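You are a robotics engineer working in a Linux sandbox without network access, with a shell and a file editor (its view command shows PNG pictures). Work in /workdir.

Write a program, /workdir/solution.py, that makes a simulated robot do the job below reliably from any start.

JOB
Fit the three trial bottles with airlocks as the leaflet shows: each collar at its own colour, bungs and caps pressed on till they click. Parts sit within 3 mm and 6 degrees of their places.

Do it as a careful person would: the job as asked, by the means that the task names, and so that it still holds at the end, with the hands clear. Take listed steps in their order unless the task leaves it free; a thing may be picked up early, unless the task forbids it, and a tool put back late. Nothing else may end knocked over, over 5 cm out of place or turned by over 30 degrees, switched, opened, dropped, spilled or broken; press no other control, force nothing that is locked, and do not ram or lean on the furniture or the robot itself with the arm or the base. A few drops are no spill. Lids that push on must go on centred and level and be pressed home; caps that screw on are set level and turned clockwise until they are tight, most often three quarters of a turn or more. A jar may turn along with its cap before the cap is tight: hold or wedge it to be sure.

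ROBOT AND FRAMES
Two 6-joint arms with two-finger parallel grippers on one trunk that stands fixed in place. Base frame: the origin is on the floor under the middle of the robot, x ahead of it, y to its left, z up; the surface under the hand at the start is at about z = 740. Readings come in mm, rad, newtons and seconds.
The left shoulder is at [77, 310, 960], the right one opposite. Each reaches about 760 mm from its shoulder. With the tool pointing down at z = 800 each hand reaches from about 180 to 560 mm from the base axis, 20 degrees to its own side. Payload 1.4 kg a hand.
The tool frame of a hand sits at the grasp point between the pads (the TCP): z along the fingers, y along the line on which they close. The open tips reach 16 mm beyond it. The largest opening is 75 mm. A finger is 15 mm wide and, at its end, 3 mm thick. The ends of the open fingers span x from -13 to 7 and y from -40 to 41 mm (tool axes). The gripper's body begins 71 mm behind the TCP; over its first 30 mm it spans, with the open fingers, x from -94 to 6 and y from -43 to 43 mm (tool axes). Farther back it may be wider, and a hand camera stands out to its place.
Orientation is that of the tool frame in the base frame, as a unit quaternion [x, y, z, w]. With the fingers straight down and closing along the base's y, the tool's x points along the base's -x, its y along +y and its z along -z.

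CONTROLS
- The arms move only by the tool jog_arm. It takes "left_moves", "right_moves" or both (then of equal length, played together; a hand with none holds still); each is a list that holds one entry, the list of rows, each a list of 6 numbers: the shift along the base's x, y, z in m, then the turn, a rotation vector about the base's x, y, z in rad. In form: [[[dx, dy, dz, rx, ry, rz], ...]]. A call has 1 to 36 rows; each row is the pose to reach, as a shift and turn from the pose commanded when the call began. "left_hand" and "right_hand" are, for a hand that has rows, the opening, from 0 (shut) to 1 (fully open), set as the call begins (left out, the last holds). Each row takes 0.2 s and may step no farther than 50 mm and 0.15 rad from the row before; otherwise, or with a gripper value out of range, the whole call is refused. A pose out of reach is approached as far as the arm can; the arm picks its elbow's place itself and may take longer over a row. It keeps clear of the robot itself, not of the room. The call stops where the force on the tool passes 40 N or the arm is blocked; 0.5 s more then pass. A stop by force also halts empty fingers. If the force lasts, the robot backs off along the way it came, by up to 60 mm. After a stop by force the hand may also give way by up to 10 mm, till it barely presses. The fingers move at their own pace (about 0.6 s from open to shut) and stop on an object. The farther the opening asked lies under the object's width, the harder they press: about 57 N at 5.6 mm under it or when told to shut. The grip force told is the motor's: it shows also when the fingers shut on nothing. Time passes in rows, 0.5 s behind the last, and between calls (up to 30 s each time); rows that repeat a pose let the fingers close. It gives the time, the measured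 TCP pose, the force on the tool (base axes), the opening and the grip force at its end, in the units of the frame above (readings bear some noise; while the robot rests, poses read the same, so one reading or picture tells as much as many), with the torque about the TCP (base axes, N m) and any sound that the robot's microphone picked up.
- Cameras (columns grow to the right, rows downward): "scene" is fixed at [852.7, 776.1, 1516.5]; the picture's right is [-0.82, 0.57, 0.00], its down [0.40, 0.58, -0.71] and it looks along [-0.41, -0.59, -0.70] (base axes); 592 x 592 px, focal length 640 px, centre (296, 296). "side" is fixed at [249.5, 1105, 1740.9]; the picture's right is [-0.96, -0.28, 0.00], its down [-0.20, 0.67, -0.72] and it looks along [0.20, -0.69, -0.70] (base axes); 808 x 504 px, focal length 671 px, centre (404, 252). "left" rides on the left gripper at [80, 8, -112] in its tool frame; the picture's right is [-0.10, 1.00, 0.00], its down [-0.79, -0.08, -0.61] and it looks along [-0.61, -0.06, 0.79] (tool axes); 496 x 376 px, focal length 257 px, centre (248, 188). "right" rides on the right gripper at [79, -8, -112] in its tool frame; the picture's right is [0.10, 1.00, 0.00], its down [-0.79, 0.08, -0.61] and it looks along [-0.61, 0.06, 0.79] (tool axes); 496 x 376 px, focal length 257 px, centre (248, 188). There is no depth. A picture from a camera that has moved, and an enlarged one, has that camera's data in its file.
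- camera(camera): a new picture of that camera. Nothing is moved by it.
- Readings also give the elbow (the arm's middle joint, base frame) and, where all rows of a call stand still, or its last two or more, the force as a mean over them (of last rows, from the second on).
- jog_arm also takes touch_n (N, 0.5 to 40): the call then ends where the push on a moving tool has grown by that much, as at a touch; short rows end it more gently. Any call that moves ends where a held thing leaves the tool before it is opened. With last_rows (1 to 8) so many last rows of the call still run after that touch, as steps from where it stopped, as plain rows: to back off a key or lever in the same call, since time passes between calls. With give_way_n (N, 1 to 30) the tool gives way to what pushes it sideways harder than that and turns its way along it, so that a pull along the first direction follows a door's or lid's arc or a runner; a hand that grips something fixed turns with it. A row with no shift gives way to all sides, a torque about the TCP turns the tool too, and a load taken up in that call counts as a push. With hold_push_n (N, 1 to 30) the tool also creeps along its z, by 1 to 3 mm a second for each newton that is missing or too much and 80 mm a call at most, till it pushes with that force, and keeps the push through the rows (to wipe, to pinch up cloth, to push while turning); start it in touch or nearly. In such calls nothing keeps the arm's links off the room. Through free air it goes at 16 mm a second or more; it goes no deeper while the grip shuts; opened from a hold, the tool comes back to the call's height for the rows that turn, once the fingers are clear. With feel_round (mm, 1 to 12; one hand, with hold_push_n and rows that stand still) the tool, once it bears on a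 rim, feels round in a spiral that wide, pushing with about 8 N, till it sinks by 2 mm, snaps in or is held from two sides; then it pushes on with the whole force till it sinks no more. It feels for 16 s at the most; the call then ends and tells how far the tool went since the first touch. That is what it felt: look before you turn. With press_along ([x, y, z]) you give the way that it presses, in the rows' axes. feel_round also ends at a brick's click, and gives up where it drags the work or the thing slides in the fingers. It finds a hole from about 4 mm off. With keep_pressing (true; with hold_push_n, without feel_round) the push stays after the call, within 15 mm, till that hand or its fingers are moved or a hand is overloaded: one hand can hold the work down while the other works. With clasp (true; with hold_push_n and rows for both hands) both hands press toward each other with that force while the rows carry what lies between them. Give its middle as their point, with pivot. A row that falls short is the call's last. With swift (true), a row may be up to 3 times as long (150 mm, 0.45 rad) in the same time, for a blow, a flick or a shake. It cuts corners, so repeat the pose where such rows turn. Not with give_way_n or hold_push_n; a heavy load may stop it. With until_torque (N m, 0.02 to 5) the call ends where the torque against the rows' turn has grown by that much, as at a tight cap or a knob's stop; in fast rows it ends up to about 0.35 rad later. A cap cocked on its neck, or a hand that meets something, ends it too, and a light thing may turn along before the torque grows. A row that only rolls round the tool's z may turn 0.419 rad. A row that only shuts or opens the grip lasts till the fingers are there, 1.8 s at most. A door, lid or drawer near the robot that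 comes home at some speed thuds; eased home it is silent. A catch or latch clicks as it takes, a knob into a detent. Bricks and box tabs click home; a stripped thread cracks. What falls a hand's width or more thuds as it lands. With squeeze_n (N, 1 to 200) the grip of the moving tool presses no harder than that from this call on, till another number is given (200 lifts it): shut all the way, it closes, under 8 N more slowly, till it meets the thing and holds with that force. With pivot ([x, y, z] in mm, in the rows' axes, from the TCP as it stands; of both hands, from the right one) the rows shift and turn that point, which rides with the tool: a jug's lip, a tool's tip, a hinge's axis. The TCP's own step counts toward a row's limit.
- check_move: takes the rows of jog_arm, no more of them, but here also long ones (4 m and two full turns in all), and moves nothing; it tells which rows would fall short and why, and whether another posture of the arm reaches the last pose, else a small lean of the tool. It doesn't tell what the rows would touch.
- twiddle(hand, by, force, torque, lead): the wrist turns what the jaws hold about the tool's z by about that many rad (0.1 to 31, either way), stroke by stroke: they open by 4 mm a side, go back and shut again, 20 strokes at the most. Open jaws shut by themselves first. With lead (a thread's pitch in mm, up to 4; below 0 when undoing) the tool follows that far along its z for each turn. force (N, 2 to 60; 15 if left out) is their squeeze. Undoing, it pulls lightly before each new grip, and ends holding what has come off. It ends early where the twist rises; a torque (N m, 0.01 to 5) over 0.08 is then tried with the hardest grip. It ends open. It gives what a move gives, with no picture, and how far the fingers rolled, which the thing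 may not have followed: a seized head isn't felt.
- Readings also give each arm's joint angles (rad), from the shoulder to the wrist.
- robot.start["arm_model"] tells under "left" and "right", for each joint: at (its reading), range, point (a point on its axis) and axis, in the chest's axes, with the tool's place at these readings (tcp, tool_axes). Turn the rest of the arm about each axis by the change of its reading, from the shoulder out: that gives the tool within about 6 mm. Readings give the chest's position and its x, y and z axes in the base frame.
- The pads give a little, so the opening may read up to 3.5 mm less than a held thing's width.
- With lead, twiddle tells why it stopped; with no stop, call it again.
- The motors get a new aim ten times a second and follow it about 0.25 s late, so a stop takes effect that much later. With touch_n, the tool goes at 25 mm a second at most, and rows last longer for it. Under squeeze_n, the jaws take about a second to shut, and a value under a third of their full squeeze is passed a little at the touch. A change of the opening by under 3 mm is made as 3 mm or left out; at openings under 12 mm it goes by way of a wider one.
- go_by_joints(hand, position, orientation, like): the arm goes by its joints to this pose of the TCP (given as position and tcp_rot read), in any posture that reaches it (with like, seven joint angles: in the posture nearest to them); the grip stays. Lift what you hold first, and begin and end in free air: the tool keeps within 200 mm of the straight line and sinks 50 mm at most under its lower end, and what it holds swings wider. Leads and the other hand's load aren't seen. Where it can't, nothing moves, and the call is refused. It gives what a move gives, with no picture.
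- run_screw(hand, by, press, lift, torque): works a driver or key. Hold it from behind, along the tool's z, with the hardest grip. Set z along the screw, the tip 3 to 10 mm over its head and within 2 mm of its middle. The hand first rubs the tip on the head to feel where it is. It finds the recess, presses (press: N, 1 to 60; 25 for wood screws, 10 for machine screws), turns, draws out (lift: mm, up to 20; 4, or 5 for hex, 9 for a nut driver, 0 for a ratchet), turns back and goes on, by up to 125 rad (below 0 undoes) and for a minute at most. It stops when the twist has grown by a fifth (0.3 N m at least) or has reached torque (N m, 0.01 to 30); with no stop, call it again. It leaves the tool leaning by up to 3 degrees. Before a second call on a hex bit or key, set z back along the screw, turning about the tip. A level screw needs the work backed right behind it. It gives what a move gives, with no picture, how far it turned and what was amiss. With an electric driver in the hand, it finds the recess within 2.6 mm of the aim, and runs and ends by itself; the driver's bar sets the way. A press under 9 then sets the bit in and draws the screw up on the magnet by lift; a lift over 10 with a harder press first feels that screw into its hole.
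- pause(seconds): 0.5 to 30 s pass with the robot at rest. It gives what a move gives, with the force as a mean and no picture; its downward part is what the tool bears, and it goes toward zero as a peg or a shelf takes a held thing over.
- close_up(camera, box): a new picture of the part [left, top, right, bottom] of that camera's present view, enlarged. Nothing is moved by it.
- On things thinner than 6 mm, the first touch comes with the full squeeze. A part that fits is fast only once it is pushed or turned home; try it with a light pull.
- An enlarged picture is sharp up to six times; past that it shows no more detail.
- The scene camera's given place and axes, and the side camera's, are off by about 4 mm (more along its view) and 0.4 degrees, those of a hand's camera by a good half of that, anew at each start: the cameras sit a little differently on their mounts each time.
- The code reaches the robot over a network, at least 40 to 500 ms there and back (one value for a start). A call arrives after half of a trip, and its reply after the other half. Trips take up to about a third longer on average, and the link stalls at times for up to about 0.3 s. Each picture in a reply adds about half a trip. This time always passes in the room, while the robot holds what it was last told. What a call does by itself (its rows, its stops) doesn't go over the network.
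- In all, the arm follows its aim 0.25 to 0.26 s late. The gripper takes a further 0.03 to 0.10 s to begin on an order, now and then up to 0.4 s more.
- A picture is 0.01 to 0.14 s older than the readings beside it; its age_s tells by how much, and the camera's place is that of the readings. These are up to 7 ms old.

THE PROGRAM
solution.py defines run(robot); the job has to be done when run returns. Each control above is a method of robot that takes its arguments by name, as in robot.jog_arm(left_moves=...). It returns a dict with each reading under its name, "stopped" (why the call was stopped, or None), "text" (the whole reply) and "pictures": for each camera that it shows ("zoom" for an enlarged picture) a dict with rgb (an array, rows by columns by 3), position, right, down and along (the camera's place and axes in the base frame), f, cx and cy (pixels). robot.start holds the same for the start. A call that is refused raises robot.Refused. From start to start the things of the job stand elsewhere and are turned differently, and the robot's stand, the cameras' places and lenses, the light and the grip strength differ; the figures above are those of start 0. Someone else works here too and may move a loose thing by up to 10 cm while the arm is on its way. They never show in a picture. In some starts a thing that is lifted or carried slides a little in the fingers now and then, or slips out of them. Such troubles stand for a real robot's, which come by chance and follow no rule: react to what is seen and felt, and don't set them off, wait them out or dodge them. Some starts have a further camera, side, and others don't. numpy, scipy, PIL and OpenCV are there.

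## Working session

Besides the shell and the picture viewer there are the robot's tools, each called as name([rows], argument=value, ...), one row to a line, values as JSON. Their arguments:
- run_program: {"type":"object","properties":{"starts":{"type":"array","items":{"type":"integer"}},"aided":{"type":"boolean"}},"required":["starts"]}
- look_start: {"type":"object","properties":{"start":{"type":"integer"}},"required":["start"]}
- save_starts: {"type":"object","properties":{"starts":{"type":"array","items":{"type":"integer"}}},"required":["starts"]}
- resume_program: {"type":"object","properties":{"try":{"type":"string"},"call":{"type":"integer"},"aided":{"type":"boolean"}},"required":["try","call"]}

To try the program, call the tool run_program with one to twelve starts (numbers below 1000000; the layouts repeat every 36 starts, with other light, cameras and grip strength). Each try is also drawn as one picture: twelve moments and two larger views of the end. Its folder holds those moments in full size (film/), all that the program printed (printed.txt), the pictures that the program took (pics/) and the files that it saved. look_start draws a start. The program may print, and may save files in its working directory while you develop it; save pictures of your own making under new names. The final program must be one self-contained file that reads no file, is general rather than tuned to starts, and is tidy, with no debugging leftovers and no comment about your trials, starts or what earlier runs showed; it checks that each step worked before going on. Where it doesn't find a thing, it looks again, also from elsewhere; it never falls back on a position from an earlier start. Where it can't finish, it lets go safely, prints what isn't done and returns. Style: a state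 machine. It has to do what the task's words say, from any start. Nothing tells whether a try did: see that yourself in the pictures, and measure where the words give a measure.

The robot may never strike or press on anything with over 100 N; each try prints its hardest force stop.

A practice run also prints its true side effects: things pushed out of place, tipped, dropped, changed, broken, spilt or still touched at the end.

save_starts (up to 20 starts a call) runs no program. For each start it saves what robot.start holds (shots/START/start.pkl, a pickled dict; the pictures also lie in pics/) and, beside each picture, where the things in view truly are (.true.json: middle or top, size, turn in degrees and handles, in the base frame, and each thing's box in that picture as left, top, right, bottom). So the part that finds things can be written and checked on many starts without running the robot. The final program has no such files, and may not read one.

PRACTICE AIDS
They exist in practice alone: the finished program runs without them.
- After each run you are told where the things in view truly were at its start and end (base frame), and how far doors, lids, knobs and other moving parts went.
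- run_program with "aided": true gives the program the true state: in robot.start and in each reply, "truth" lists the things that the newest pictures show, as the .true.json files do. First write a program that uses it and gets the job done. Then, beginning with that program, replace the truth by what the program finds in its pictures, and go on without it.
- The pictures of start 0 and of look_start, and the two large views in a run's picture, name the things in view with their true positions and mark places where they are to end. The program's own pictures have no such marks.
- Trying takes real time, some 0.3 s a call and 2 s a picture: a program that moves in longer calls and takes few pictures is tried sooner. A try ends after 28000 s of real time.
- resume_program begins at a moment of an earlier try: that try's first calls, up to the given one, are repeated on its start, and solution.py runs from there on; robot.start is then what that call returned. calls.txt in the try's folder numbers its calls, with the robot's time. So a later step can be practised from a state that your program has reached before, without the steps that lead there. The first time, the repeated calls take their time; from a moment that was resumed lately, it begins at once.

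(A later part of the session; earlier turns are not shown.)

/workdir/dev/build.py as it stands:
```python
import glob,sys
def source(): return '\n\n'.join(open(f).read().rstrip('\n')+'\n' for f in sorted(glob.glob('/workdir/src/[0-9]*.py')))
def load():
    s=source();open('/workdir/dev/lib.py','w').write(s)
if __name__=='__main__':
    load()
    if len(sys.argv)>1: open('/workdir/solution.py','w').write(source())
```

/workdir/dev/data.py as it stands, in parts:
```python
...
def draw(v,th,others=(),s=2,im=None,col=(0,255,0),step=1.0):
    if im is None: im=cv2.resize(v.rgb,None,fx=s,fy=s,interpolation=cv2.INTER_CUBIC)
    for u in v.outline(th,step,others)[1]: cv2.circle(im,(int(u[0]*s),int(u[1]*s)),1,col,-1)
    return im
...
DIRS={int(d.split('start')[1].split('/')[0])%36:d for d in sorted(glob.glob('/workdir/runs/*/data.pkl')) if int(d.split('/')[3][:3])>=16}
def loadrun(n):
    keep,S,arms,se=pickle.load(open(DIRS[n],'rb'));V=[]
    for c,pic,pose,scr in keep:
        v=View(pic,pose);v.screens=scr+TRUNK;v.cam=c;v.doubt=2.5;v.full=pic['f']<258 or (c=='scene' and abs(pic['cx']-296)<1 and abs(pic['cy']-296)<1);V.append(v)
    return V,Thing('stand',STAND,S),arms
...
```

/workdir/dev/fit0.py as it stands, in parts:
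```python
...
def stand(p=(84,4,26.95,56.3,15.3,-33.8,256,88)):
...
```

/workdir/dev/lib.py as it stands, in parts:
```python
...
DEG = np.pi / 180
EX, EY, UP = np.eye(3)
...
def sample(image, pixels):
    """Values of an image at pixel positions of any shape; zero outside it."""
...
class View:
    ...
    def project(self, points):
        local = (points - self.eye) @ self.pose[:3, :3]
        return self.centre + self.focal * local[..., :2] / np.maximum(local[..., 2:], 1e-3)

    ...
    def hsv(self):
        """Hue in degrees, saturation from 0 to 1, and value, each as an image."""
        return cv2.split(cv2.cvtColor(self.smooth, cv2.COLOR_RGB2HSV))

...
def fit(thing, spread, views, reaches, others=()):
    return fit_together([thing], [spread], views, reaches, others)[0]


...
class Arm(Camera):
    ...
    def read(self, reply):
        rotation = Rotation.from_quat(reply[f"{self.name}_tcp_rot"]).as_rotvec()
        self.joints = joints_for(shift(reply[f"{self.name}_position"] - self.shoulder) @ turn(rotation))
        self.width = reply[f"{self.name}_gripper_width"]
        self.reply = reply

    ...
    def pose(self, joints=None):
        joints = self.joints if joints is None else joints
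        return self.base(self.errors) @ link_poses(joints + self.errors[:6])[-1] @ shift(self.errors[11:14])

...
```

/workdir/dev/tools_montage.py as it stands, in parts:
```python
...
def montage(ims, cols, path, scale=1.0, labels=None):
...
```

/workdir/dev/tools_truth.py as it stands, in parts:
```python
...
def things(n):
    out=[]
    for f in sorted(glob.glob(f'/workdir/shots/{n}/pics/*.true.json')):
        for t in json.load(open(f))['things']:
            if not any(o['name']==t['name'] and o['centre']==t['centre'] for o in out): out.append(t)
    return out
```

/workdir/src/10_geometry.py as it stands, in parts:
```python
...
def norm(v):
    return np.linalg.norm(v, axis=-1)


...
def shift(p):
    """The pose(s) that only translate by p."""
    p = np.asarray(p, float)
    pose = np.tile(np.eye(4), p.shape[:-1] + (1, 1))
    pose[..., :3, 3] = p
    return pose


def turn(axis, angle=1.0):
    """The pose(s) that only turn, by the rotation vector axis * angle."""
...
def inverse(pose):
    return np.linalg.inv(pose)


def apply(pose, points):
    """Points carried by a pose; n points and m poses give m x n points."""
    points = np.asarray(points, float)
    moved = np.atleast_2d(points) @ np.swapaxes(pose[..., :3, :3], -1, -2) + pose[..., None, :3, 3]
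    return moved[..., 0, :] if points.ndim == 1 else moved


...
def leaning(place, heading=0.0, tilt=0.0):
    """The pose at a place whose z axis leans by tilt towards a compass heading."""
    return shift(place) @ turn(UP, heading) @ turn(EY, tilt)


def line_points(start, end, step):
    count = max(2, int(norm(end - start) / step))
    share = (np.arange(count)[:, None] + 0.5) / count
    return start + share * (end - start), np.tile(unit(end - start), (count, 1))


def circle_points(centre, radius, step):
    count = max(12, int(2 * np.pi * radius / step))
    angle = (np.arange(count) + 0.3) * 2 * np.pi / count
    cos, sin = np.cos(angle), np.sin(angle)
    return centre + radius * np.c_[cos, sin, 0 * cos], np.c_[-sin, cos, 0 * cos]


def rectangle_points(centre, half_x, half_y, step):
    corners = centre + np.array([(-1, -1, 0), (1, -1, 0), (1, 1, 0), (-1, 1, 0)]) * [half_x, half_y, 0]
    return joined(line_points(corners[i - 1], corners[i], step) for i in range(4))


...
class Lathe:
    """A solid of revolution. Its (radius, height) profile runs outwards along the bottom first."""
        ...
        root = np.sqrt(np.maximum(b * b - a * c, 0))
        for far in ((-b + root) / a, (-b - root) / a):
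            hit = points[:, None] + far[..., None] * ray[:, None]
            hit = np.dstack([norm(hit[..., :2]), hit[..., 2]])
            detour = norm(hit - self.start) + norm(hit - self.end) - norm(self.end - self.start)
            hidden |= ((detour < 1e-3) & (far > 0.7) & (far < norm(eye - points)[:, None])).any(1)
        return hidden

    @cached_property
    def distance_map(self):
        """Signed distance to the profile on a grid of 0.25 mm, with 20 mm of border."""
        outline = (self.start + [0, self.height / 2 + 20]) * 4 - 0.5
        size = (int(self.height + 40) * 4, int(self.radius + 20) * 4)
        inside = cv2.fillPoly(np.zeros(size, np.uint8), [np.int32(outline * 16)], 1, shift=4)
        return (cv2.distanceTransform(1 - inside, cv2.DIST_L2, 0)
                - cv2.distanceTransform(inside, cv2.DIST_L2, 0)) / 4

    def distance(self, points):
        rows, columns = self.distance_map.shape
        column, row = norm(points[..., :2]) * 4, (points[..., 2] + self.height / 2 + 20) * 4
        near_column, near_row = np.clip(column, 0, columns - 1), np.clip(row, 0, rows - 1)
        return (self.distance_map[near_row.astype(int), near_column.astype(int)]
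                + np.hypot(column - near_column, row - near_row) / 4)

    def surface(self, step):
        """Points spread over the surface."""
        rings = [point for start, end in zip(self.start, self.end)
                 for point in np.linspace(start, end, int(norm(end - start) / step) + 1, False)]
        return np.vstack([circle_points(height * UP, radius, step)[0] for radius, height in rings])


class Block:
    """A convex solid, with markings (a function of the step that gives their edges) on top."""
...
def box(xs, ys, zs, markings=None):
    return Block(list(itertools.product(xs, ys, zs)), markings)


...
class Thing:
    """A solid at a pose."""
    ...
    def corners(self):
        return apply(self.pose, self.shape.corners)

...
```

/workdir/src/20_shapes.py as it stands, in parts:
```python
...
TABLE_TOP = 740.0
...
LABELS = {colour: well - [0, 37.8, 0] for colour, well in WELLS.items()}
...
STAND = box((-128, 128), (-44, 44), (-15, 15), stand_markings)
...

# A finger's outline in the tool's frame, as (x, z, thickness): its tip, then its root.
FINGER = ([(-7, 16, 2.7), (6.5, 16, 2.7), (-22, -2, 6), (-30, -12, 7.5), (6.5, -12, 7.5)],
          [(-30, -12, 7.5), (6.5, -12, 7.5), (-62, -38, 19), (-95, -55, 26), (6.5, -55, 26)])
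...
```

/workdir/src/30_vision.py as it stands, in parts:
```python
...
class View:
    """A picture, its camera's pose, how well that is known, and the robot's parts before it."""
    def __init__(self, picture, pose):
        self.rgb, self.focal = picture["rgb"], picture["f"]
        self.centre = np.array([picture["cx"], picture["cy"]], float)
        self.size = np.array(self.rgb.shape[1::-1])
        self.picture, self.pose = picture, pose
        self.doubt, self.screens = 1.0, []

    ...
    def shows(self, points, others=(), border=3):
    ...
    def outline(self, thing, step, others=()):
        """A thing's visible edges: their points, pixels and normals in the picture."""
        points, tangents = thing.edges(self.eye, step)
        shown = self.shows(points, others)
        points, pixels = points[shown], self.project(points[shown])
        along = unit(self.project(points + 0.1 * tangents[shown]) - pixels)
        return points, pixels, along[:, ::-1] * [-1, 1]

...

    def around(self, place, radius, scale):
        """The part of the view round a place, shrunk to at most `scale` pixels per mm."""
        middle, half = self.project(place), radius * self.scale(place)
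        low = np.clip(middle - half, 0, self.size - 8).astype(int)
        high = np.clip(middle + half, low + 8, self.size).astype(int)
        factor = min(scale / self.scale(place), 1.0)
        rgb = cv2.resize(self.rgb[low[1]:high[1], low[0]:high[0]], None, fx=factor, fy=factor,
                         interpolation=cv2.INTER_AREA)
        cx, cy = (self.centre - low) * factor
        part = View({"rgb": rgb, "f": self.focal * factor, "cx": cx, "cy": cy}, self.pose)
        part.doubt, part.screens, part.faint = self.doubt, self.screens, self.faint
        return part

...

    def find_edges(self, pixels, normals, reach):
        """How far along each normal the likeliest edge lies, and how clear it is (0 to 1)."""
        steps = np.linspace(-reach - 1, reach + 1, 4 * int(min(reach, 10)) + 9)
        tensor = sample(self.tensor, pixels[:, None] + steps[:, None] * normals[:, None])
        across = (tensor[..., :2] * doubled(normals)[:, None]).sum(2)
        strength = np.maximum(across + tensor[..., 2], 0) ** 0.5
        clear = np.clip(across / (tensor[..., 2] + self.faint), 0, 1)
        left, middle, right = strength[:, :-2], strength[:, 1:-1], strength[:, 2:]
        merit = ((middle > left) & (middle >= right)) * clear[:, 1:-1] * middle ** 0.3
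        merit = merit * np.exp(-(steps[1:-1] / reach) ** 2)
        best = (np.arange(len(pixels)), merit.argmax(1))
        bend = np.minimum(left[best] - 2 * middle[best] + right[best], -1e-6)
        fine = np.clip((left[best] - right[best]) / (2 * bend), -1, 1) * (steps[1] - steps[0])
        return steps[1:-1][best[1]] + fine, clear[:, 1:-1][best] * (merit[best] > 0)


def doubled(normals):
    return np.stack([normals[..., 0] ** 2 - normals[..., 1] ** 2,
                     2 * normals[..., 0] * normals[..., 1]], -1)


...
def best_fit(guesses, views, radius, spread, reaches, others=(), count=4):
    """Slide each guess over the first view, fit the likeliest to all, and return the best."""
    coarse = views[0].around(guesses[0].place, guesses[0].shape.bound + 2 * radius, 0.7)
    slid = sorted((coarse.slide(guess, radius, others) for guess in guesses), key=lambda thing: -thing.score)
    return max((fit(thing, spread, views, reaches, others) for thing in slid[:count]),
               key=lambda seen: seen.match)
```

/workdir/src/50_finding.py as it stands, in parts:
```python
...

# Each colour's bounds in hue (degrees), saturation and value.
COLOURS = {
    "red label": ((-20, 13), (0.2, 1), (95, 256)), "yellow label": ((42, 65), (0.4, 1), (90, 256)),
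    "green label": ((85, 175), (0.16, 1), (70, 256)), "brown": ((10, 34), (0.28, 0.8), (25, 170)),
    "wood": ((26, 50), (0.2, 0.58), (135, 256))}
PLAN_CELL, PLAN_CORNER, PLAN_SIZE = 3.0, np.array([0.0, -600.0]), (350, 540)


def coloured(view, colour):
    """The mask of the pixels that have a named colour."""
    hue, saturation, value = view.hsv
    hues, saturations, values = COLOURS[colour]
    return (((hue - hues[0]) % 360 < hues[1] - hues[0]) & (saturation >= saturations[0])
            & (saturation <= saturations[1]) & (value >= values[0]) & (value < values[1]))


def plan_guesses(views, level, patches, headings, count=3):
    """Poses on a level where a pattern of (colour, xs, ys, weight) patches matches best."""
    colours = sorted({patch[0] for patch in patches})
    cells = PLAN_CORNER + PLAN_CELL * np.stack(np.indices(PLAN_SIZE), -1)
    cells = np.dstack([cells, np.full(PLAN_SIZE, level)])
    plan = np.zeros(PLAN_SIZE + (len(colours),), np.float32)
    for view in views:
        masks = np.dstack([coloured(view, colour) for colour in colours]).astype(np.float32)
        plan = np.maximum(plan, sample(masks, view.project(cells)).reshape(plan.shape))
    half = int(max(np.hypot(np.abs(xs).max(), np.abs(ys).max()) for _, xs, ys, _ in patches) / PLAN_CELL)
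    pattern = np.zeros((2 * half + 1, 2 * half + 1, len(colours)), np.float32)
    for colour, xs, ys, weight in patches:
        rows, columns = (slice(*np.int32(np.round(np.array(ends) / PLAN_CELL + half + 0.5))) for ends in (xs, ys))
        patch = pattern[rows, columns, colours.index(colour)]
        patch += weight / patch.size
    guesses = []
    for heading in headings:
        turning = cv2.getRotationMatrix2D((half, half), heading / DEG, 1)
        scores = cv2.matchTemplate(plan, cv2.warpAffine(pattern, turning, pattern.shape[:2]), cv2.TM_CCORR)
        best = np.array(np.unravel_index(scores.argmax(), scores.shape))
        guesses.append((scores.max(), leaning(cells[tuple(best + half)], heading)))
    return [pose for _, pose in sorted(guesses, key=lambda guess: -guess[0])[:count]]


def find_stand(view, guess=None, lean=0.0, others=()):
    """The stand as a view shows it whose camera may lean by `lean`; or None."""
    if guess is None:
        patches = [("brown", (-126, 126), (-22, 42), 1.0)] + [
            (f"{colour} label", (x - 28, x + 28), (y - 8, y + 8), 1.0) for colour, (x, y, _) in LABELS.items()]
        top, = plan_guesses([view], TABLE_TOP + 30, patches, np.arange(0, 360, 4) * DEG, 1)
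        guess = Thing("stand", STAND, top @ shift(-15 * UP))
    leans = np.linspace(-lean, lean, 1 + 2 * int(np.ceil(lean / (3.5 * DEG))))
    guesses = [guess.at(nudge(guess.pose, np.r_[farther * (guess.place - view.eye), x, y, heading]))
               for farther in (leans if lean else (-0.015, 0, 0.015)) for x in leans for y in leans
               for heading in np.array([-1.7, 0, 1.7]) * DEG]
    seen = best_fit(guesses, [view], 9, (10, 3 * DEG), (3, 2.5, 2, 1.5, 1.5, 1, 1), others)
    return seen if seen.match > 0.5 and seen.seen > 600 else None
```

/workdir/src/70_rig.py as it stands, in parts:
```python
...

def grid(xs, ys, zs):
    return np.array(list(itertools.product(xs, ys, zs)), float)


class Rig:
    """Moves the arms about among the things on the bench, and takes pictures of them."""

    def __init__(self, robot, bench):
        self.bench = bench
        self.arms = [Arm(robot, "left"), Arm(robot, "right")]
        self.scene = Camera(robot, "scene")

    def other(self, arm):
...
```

View /workdir/tmp/a.png

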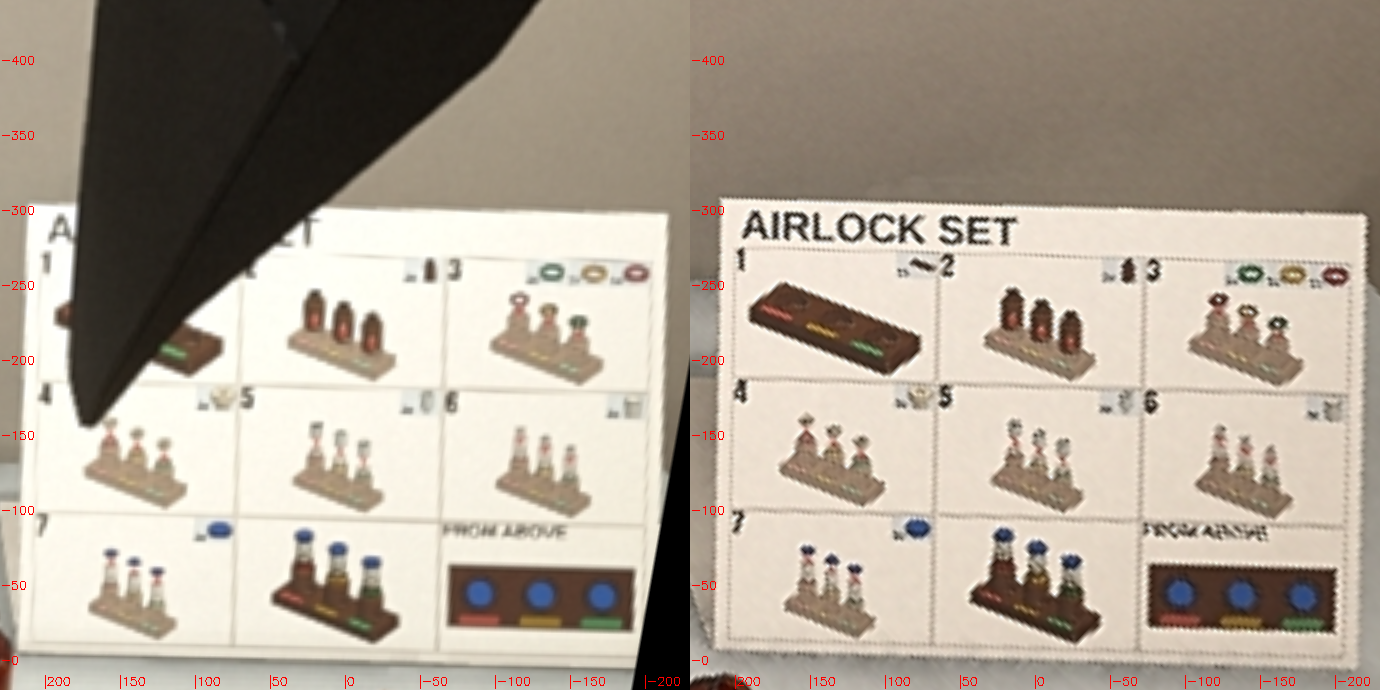

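```bash
cd /workdir; cat > dev/ed.py <<'E'
def sub(f,a,b):
    f='/workdir/src/'+f if '/' not in f else f
    s=open(f).read();assert s.count(a)==1,(f,a,s.count(a));open(f,'w').write(s.replace(a,b))
def between(f,a,b,new):
    f='/workdir/src/'+f if '/' not in f else f
    s=open(f).read();i=s.index(a);j=len(s) if b is None else s.index(b,i+1);open(f,'w').write(s[:i]+new+s[j:])
E
cd dev; python3 - <<'E'
from ed import *
sub('20_shapes.py','''
# A finger's outline''','''
LEFT_BOARD, RIGHT_BOARD = box((-125, 125), (-120, 120), (-5, 5)), box((-125, 125), (-110, 110), (-5, 5))
RACK = box((-25, 25), (-100, 100), (-15, 15),
           lambda step: [circle_points(np.array([0, y, 15]), 5.5, step) for y in (-70, 0, 70)])
RACK_ON_BOARD = shift([75, 0, 20])

LEAFLET_FACE = shift(2 * UP) @ turn(EY, -60 * DEG)


def leaflet_markings(step):
    lines = ([[(x, -203, 0), (x, 203, 0)] for x in (96, 184, 271)]
             + [[(8, y, 0), (271, y, 0)] for y in (-68, 68)])
    panel = rectangle_points(np.array([46, -137, 0]), 21, 62, step)
    return [line_points(*apply(LEAFLET_FACE, line), step) for line in lines] + [
        (apply(LEAFLET_FACE, panel[0]), panel[1] @ LEAFLET_FACE[:3, :3].T)]


LEAFLET = Block([corner for y in (-210, 210) for corner in (
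    *apply(LEAFLET_FACE, [(0, y, 0), (297, y, 0)]), (0, y, 0), (150, y, 0))], leaflet_markings)

# The other kit's things, with their middles as seen from the foot of its orange ring.
OTHER_KIT = [(Lathe([(0, 0), (21, 0), (21, 14), (28, 28), (28, 56), (0, 56)]), (-85, 0, 28)),
             (Lathe([(18, 0), (29, 0), (29, 14), (18, 14)]), (0, 0, 7)),
             (Lathe([(0, 0), (42, 0), (42, 75), (28, 95), (28, 110), (0, 110)], True), (92, -10, 55)),
             (Lathe([(0, 0), (21, 0), (21, 32), (0, 32)]), (190, 5, 16)),
             (Lathe([(0, 0), (30, 0), (30, 6), (9, 6), (9, 20), (0, 20)]), (275, 0, 10)),
             (box((-210, 210), (-200, 200), (0, 1)), (80, 245, 0)), (LEAFLET, (325, 255, 0))]

# A finger's outline''')
sub('10_geometry.py','''def line_points(''','''def grid(xs, ys, zs):
    return np.array(list(itertools.product(xs, ys, zs)), float)


def line_points(''')
sub('10_geometry.py','Block(list(itertools.product(xs, ys, zs)), markings)','Block(grid(xs, ys, zs), markings)')
between('70_rig.py','def grid(','class Rig','')
between('50_finding.py','# Each colour','def find_stand','''# Each colour's bounds in hue (degrees), saturation and value.
COLOURS = {
    "red label": ((-20, 13), (0.2, 1), (95, 256)), "yellow label": ((42, 65), (0.4, 1), (90, 256)),
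    "green label": ((85, 175), (0.16, 1), (70, 256)), "brown": ((0, 34), (0.28, 0.8), (25, 170)),
    "wood": ((26, 50), (0.2, 0.6), (135, 256)), "orange": ((17, 36), (0.62, 1), (150, 256)),
    "red": ((-18, 12), (0.42, 1), (110, 256)), "yellow": ((40, 62), (0.6, 1), (110, 256)),
    "green": ((95, 165), (0.3, 1), (70, 256)), "blue": ((200, 245), (0.25, 1), (70, 256)),
    "amber": ((-25, 22), (0.55, 1), (0, 115))}
PLAN_CELL, PLAN_CORNER, PLAN_SIZE = 3.0, np.array([0.0, -600.0]), (360, 540)
PLAN_CELLS = PLAN_CORNER + PLAN_CELL * np.stack(np.indices(PLAN_SIZE), -1)


def coloured(view, colour):
    """The mask of the pixels that have a named colour."""
    hue, saturation, value = view.hsv
    hues, saturations, values = COLOURS[colour]
    return (((hue - hues[0]) % 360 < hues[1] - hues[0]) & (saturation >= saturations[0])
            & (saturation <= saturations[1]) & (value >= values[0]) & (value < values[1]))


def plan_of(views, colour, level):
    """For each cell of a plan at some level, the share of the views that show a colour there."""
    cells, total = np.dstack([PLAN_CELLS, np.full(PLAN_SIZE, level)]), 0
    for view in views:
        marks = np.dstack([coloured(view, colour), view.hsv[2] > 45]).astype(np.float32)
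        total = total + sample(marks, view.project(cells))
    return total[..., 0] / np.maximum(total[..., 1], np.maximum(total[..., 0], 1))


def plan_guess(views, patches, headings, allowed=True):
    """The pose on the table at which patches of (colour, xs, ys, height, weight) match best."""
    half = int(max(np.hypot(np.abs(xs).max(), np.abs(ys).max()) for _, xs, ys, _, _ in patches) / PLAN_CELL) + 1
    patterns = {}
    for colour, xs, ys, height, weight in patches:
        pattern = patterns.setdefault((colour, height), np.zeros((2 * half + 1,) * 2, np.float32))
        patch = pattern[tuple(slice(*np.int32(np.round(np.array(ends) / PLAN_CELL + half + 0.5)))
                              for ends in (xs, ys))]
        patch += weight / patch.size
    plans = {(colour, height): plan_of(views, colour, TABLE_TOP + height) for colour, height in patterns}
    guesses = []
    for heading in headings:
        turning = cv2.getRotationMatrix2D((half, half), heading / DEG, 1)
        scores = allowed * sum(cv2.filter2D(plans[key], -1, cv2.warpAffine(pattern, turning, pattern.shape),
                                            borderType=cv2.BORDER_CONSTANT) for key, pattern in patterns.items())
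        guesses.append((scores.max(), *PLAN_CELLS.reshape(-1, 2)[scores.argmax()], heading))
    _, x, y, heading = max(guesses)
    return leaning([x, y, TABLE_TOP], heading)


''')
sub('50_finding.py','''        patches = [("brown", (-126, 126), (-22, 42), 1.0)] + [
            (f"{colour} label", (x - 28, x + 28), (y - 8, y + 8), 1.0) for colour, (x, y, _) in LABELS.items()]
        top, = plan_guesses([view], TABLE_TOP + 30, patches, np.arange(0, 360, 4) * DEG, 1)
        guess = Thing("stand", STAND, top @ shift(-15 * UP))
''','''        patches = [("brown", (-126, 126), (-22, 42), 30, 1)] + [
            (f"{colour} label", (x - 28, x + 28), (y - 8, y + 8), 30, 1) for colour, (x, y, _) in LABELS.items()]
        guess = Thing("stand", STAND, plan_guess([view], patches, np.arange(0, 360, 4) * DEG) @ shift(15 * UP))
''')
open('/workdir/src/50_finding.py','a').write('''

def find_furniture(views, stand):
    """The two boards, the rack, the leaflet and the other kit's things."""
    def settled(kind, shape, pose, reaches=(9, 6, 4, 3, 2, 1.5, 1)):
        return fit(Thing(kind, shape, pose), (9, 9, 0.5, 1e-4, 1e-4, 3 * DEG), views, reaches, [stand]).thing

    def near(x, y):
        return norm(PLAN_CELLS - stand.place[:2] - [x, y]) < 190

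    headings, found = np.arange(-21, 22, 3) * DEG, []
    for shape, side in ((LEFT_BOARD, 1), (RIGHT_BOARD, -1)):
        x, y, _ = shape.corners.max(0)
        patches = [("wood", (-x, x), (-y, y), 10, 2), ("wood", (-x - 24, x + 24), (-y - 24, y + 24), 10, -1.3)]
        found.append(settled("board", shape, plan_guess(views, patches, headings, near(0, 280 * side)) @ shift(5 * UP)))
    found.append(settled("rack", RACK, found[1].pose @ RACK_ON_BOARD, (3, 2, 1.5, 1)))
    patches = []
    for colour, up, ys in (("brown", 46, (-199, -75)), ("brown", 36, (-35, 35)), ("brown", 220, (90, 180)),
                           ("blue", 48, (-106, -88)), ("blue", 48, (-146, -128)), ("blue", 48, (-186, -168))):
        x, _, z = apply(LEAFLET_FACE, up * EX)
        patches.append((colour, (x - 6, x + 6), ys, z, 1))
    found.append(settled("leaflet", LEAFLET, plan_guess(views, patches, headings, near(230, 20))))
    patches = [("orange", (-27, 27), (-27, 27), 12, 2), ("red", (255, 295), (-20, 20), 6, 1),
               ("green label", (-110, 270), (50, 110), 0, 1)]
    ring = settled("kit", OTHER_KIT[1][0], plan_guess(views, patches, [0], near(-40, 500)) @ shift(7 * UP))
    return found + [Thing("kit", shape, shift(ring.place * [1, 1, 0] + TABLE_TOP * UP + place))
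                    for shape, place in OTHER_KIT]
''')
E
python3 build.py; cat > t_furn.py <<'E'
from data import *
import time
res={};ims=[]
for n in DIRS:
    V,S,_=loadrun(n);t=time.time();F=find_furniture(V,S);res[n]=F
    print(n,'%.1fs'%(time.time()-t),[ '%.2f'%fit(f,(1,.01),V,(1,),F[2:3]+[S] if f.kind=='board' else []).match for f in F],(inverse(F[1].pose)@F[2].pose)[:3,3])
    print('   kit',[ (fit(f,(6,6,3,1e-4,1e-4,1e-4),V,(8,6,4,3,2,1.5)).thing.place-f.place).round(0).tolist() for f in F[4:]])
    v=[v for v in V if v.full][-1];im=None
    for f in F: im=draw(v,f,im=im,step=4)
    ims.append(im)
pickle.dump({n:[(f.kind,f.pose) for f in F] for n,F in res.items()},open('/workdir/tmp/furn.pkl','wb'))
montage(ims[:6],3,'/workdir/tmp/a.png',.5,list(DIRS))
E
timeout 400 python3 t_furn.py
```

```text
0 7.1s ['0.59', '0.60', '0.43', '0.51', '0.27', '0.38', '0.18', '0.23', '0.20', '0.29', '0.24'] [75.67 -0.53 19.04]
   kit [[-1.0, -0.0, -3.0], [-0.0, -0.0, -1.0], [9.0, 1.0, -3.0], [6.0, -0.0, -5.0], [8.0, -3.0, 0.0], [5.0, 1.0, 1.0], [3.0, -0.0, 3.0]]
12 6.9s ['0.38', '0.51', '0.36', '0.36', '0.18', '0.35', '0.16', '0.16', '0.15', '0.42', '0.26'] [74.72  1.2  20.1 ]
   kit [[0.0, 6.0, -8.0], [2.0, 5.0, -6.0], [11.0, 5.0, -11.0], [-2.0, -6.0, 3.0], [3.0, -4.0, 2.0], [3.0, 1.0, -1.0], [-2.0, -3.0, 0.0]]
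21 4.9s ['0.58', '0.68', '0.39', '0.50', '0.18', '0.28', '0.20', '0.25', '0.23', '0.48', '0.32'] [74.11  1.   20.09]
   kit [[-6.0, 1.0, -5.0], [2.0, -0.0, -5.0], [12.0, -1.0, -13.0], [3.0, 0.0, -7.0], [5.0, -6.0, -3.0], [0.0, 5.0, 2.0], [-2.0, 3.0, 4.0]]
27 5.0s ['0.46', '0.65', '0.47', '0.43', '0.20', '0.27', '0.18', '0.27', '0.15', '0.45', '0.26'] [74.88  0.19 19.7 ]
   kit [[-4.0, -0.0, -3.0], [1.0, 1.0, -3.0], [9.0, 0.0, -6.0], [-0.0, -4.0, 1.0], [6.0, -8.0, 1.0], [3.0, -0.0, 1.0], [5.0, 1.0, 2.0]]
33 4.6s ['0.53', '0.54', '0.47', '0.28', '0.13', '0.26', '0.16', '0.21', '0.41', '0.35', '0.26'] [74.85  0.74 19.7 ]
   kit [[-1.0, 8.0, -12.0], [0.0, 3.0, -5.0], [2.0, 3.0, -8.0], [-4.0, -2.0, -0.0], [4.0, -4.0, 1.0], [-3.0, -3.0, 3.0], [4.0, 2.0, 1.0]]
7 4.8s ['0.45', '0.66', '0.63', '0.48', '0.20', '0.37', '0.17', '0.19', '0.23', '0.41', '0.31'] [73.05  0.22 19.16]
   kit [[0.0, 5.0, -9.0], [4.0, 7.0, -10.0], [12.0, 4.0, -10.0], [8.0, 2.0, -8.0], [10.0, 0.0, -4.0], [4.0, 5.0, -3.0], [2.0, 2.0, 2.0]]
```

View /workdir/tmp/a.png

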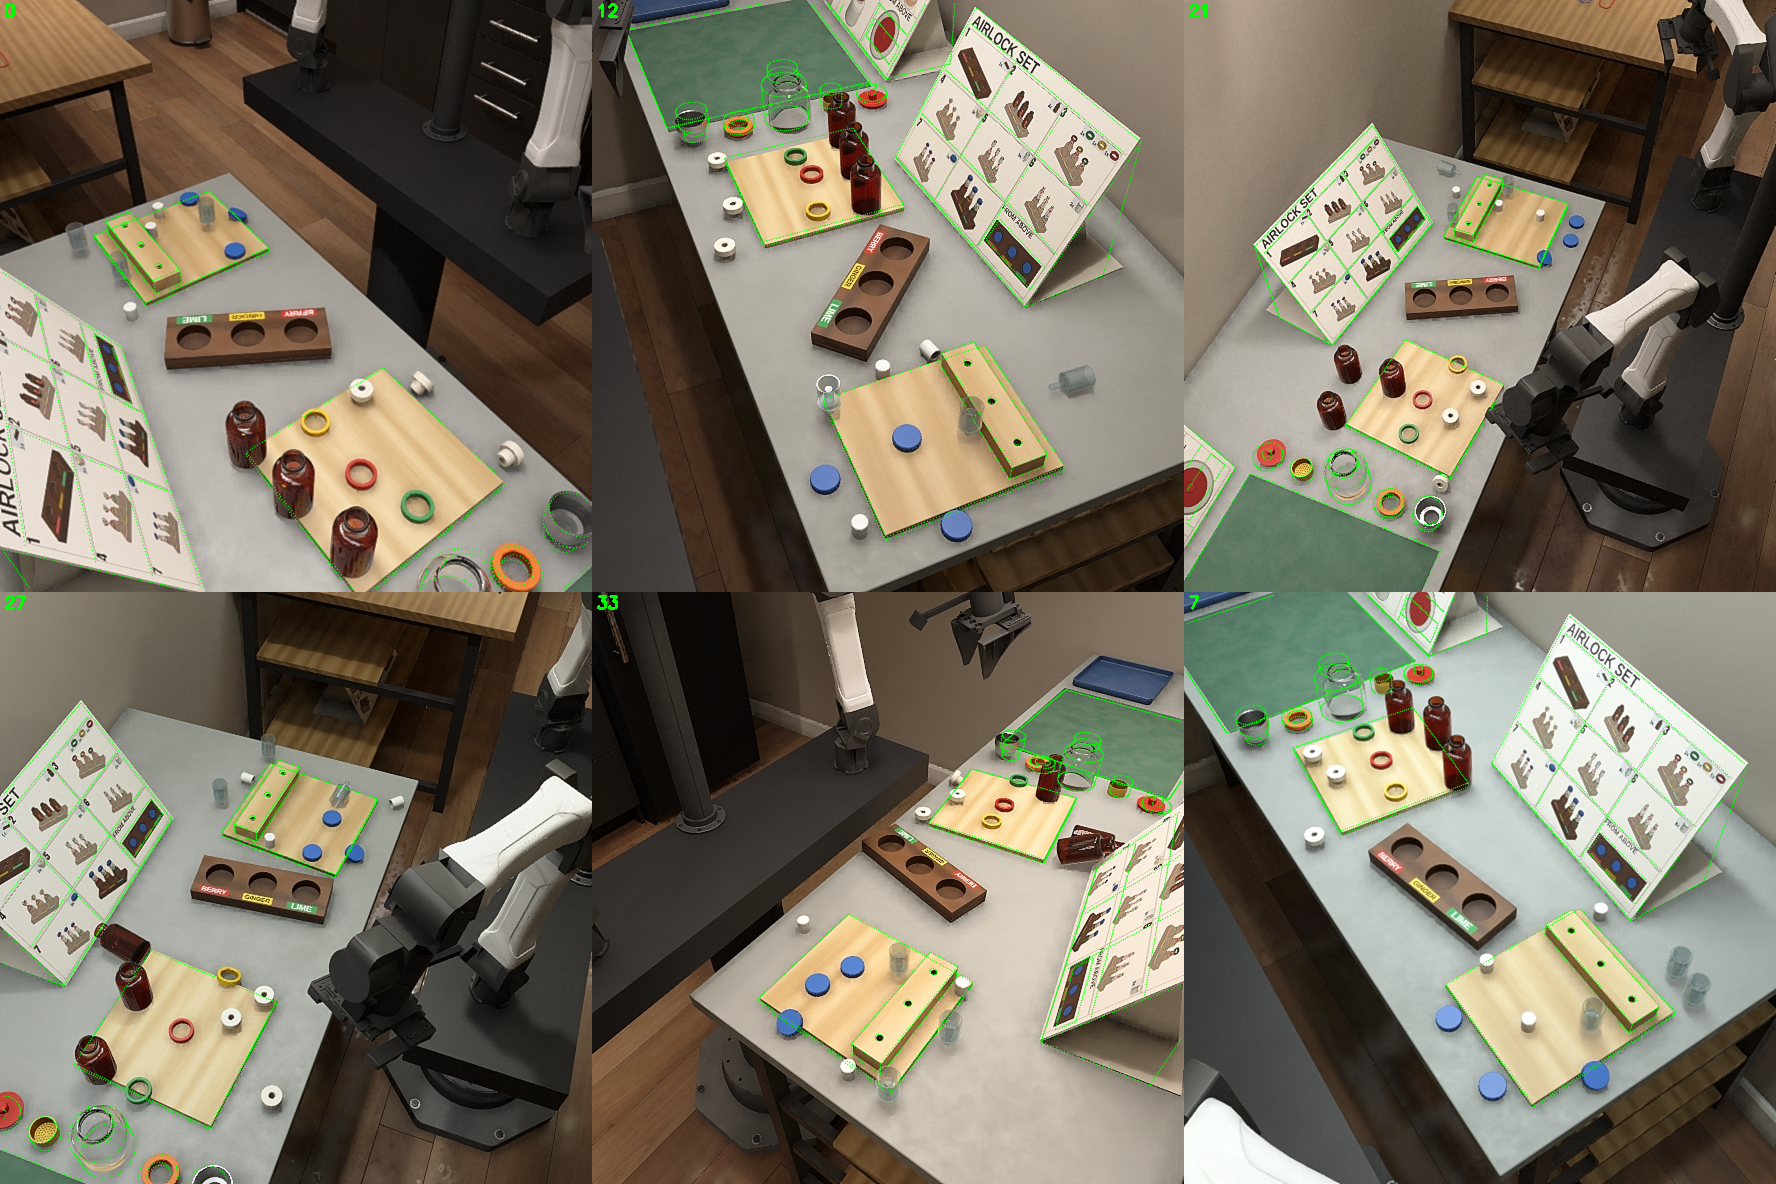

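```bash
cd /workdir/dev; python3 - <<'E'
from ed import *
between('30_vision.py','    def around(','    def find_edges','''    def around(self, place, radius, scale, marks=None):
        """The part of the view round a place, shrunk to at most `scale` pixels per mm."""
        middle, half = self.project(place), 1.15 * radius * self.scale(place)
        low = np.clip(middle - half, 0, self.size - 16).astype(int)
        high = np.clip(middle + half, low + 16, self.size).astype(int)
        factor = min(scale / self.scale(place), 1.0)

        def cut(image):
            return cv2.resize(image[low[1]:high[1], low[0]:high[0]], None, fx=factor, fy=factor,
                              interpolation=cv2.INTER_AREA)

        cx, cy = (self.centre - low) * factor
        part = View({"rgb": cut(self.rgb), "f": self.focal * factor, "cx": cx, "cy": cy}, self.pose)
        part.doubt, part.screens, part.faint = self.doubt, self.screens, self.faint
        part.marks = None if marks is None else cut(marks.astype(np.float32))
        return part

    def agreement(self, thing, slides, others=()):
        """How well a thing's outline, and its fill with any marks, agree when slid by pixels."""
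        _, pixels, normals = self.outline(thing, 3 * thing.shape.step, others)
        found = sample(self.directions, pixels + slides[:, None]).reshape(len(slides), -1)
        scores = found @ doubled(normals).ravel().astype(np.float32) / (len(pixels) + 8)
        if self.marks is not None:
            fill = self.project(apply(thing.pose, thing.shape.fill))
            scores += 0.4 * sample(self.marks, fill + slides[:, None]).mean(1)
        return scores

    def slide(self, thing, radius, others=()):
        """The thing slid across the line of sight to where it agrees best, and scored."""
        scale = self.scale(thing.place)
        slides = square(int(radius * scale))
        scores = self.agreement(thing, slides, others)
        moved = shift(self.pose[:3, :2] @ slides[scores.argmax()] / scale) @ thing.pose
        return Thing(thing.kind, thing.shape, moved, float(scores.max()))

''')
sub('30_vision.py','self.doubt, self.screens = 1.0, []','self.doubt, self.screens, self.marks = 1.0, [], None')
sub('30_vision.py','''def doubled(''','''def square(half):
    steps = np.arange(-half, half + 1)
    return np.stack(np.meshgrid(steps, steps), -1).reshape(-1, 2)


def doubled(''')
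open('/workdir/src/30_vision.py','a').write('''

def best_shift(thing, shifts, views, others=()):
    """The thing shifted by the one of these vectors that most views bear out, and scored."""
    scores = np.zeros(len(shifts))
    for view in views:
        slack = square(int(round(view.doubt * view.scale(thing.place) * 0.7)))
        slides = view.project(thing.place + shifts)[:, None] - view.project(thing.place) + slack
        scores += view.agreement(thing, slides.reshape(-1, 2), others).reshape(len(shifts), -1).max(1)
    return Thing(thing.kind, thing.shape, shift(shifts[scores.argmax()]) @ thing.pose, scores.max())
''')
sub('30_vision.py','''    coarse = views[0].around(guesses[0].place, guesses[0].shape.bound + 2 * radius, 0.7)''','''    coarse = views[0].around(guesses[0].place, guesses[0].shape.bound + 1.5 * radius, 0.7)''')
sub('10_geometry.py','''    def surface(self, step):''','''    @cached_property
    def fill(self):
        """A few points spread over the surface."""
        points = self.surface(self.bound / 8)
        return points[np.linspace(0, len(points) - 1, 40).astype(int)]

    def surface(self, step):''')
between('50_finding.py','    def settled(','    def near(','''    def settled(kind, shape, pose):
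        coarse = [view.around(pose[:3, 3], shape.bound + 20, 0.6) for view in views
                  if view.shows(apply(pose, shape.corners)).any()]
        shifts = np.pad(square(7) * 2.0, ((0, 0), (0, 1)))
        guess = max((best_shift(Thing(kind, shape, pose @ turn(UP, heading)), shifts, coarse)
                     for heading in np.arange(-3, 4, 1.5) * DEG), key=lambda thing: thing.score)
        return fit(guess, (4, 4, 0.5, 1e-4, 1e-4, DEG), views, (4, 3, 2, 1.5, 1), [stand]).thing

''')
sub('50_finding.py','found.append(settled("rack", RACK, found[1].pose @ RACK_ON_BOARD, (3, 2, 1.5, 1)))','found.append(Thing("rack", RACK, found[1].pose @ RACK_ON_BOARD))')
sub('50_finding.py','''    hue, saturation, value = view.hsv
''','''    hue, saturation, value = view.hsv
    if colour in ("white", "clear"):
        red, green, blue = cv2.split(np.log(view.smooth + 4))
        tint, lit = cv2.GaussianBlur(1.5 * green - red - 0.5 * blue, (0, 0), 1.2), value > 70
        table = lit & (saturation < 0.17)
        if colour == "clear":
            return (tint > np.median(tint[lit & (saturation < 0.55)]) + 0.035) & lit & (saturation < 0.45)
        ground = np.percentile(blue[table], 70) if table.mean() > 0.1 else np.percentile(blue, 80)
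        return (blue > min(ground + 0.1, 5.4)) & (saturation < 0.22)
''')
sub('20_shapes.py','(42, 75), (28, 95), (28, 110), (0, 110)], True), (92, -10, 55))','(42, 70), (28, 88), (28, 100), (0, 100)], True), (100, -10, 50))')
sub('20_shapes.py','(28, 28), (28, 56), (0, 56)]), (-85, 0, 28))','(28, 26), (28, 50), (0, 50)]), (-86, 0, 25))')
sub('20_shapes.py','(275, 0, 10)','(279, -5, 10)')
E
python3 build.py; timeout 300 python3 t_furn.py | grep -v kit; python3 -c "
from data import *
ims=[]
for n,ks in ((21,(1,20,21,17)),(7,(5,17,21,27)),(0,(4,17,21,24)),(27,(16,21,24,27))):
  V,S,_=loadrun(n)
  for k in ks:
    v=V[k];im=v.rgb.copy();im[coloured(v,'white')]=(255,0,255);im[coloured(v,'clear')]=(0,255,255);im[coloured(v,'amber')]=(255,120,0);ims.append(cv2.resize(im,(400,330)))
montage(ims,4,'/workdir/tmp/a.png')
"
```

```text
0 6.9s ['0.56', '0.59', '0.36', '0.48', '0.34', '0.38', '0.27', '0.22', '0.36', '0.29', '0.24'] [75.  0. 20.]
12 6.9s ['0.36', '0.60', '0.27', '0.42', '0.27', '0.37', '0.21', '0.16', '0.27', '0.34', '0.27'] [75.  0. 20.]
21 5.6s ['0.63', '0.68', '0.36', '0.47', '0.31', '0.39', '0.23', '0.27', '0.32', '0.42', '0.24'] [75. -0. 20.]
27 4.8s ['0.49', '0.56', '0.40', '0.47', '0.28', '0.33', '0.24', '0.25', '0.27', '0.26', '0.22'] [75.  0. 20.]
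33 5.3s ['0.53', '0.57', '0.44', '0.31', '0.28', '0.45', '0.18', '0.25', '0.21', '0.38', '0.27'] [75. -0. 20.]
7 7.1s ['0.48', '0.68', '0.48', '0.47', '0.29', '0.36', '0.22', '0.23', '0.41', '0.42', '0.31'] [75.  0. 20.]
```

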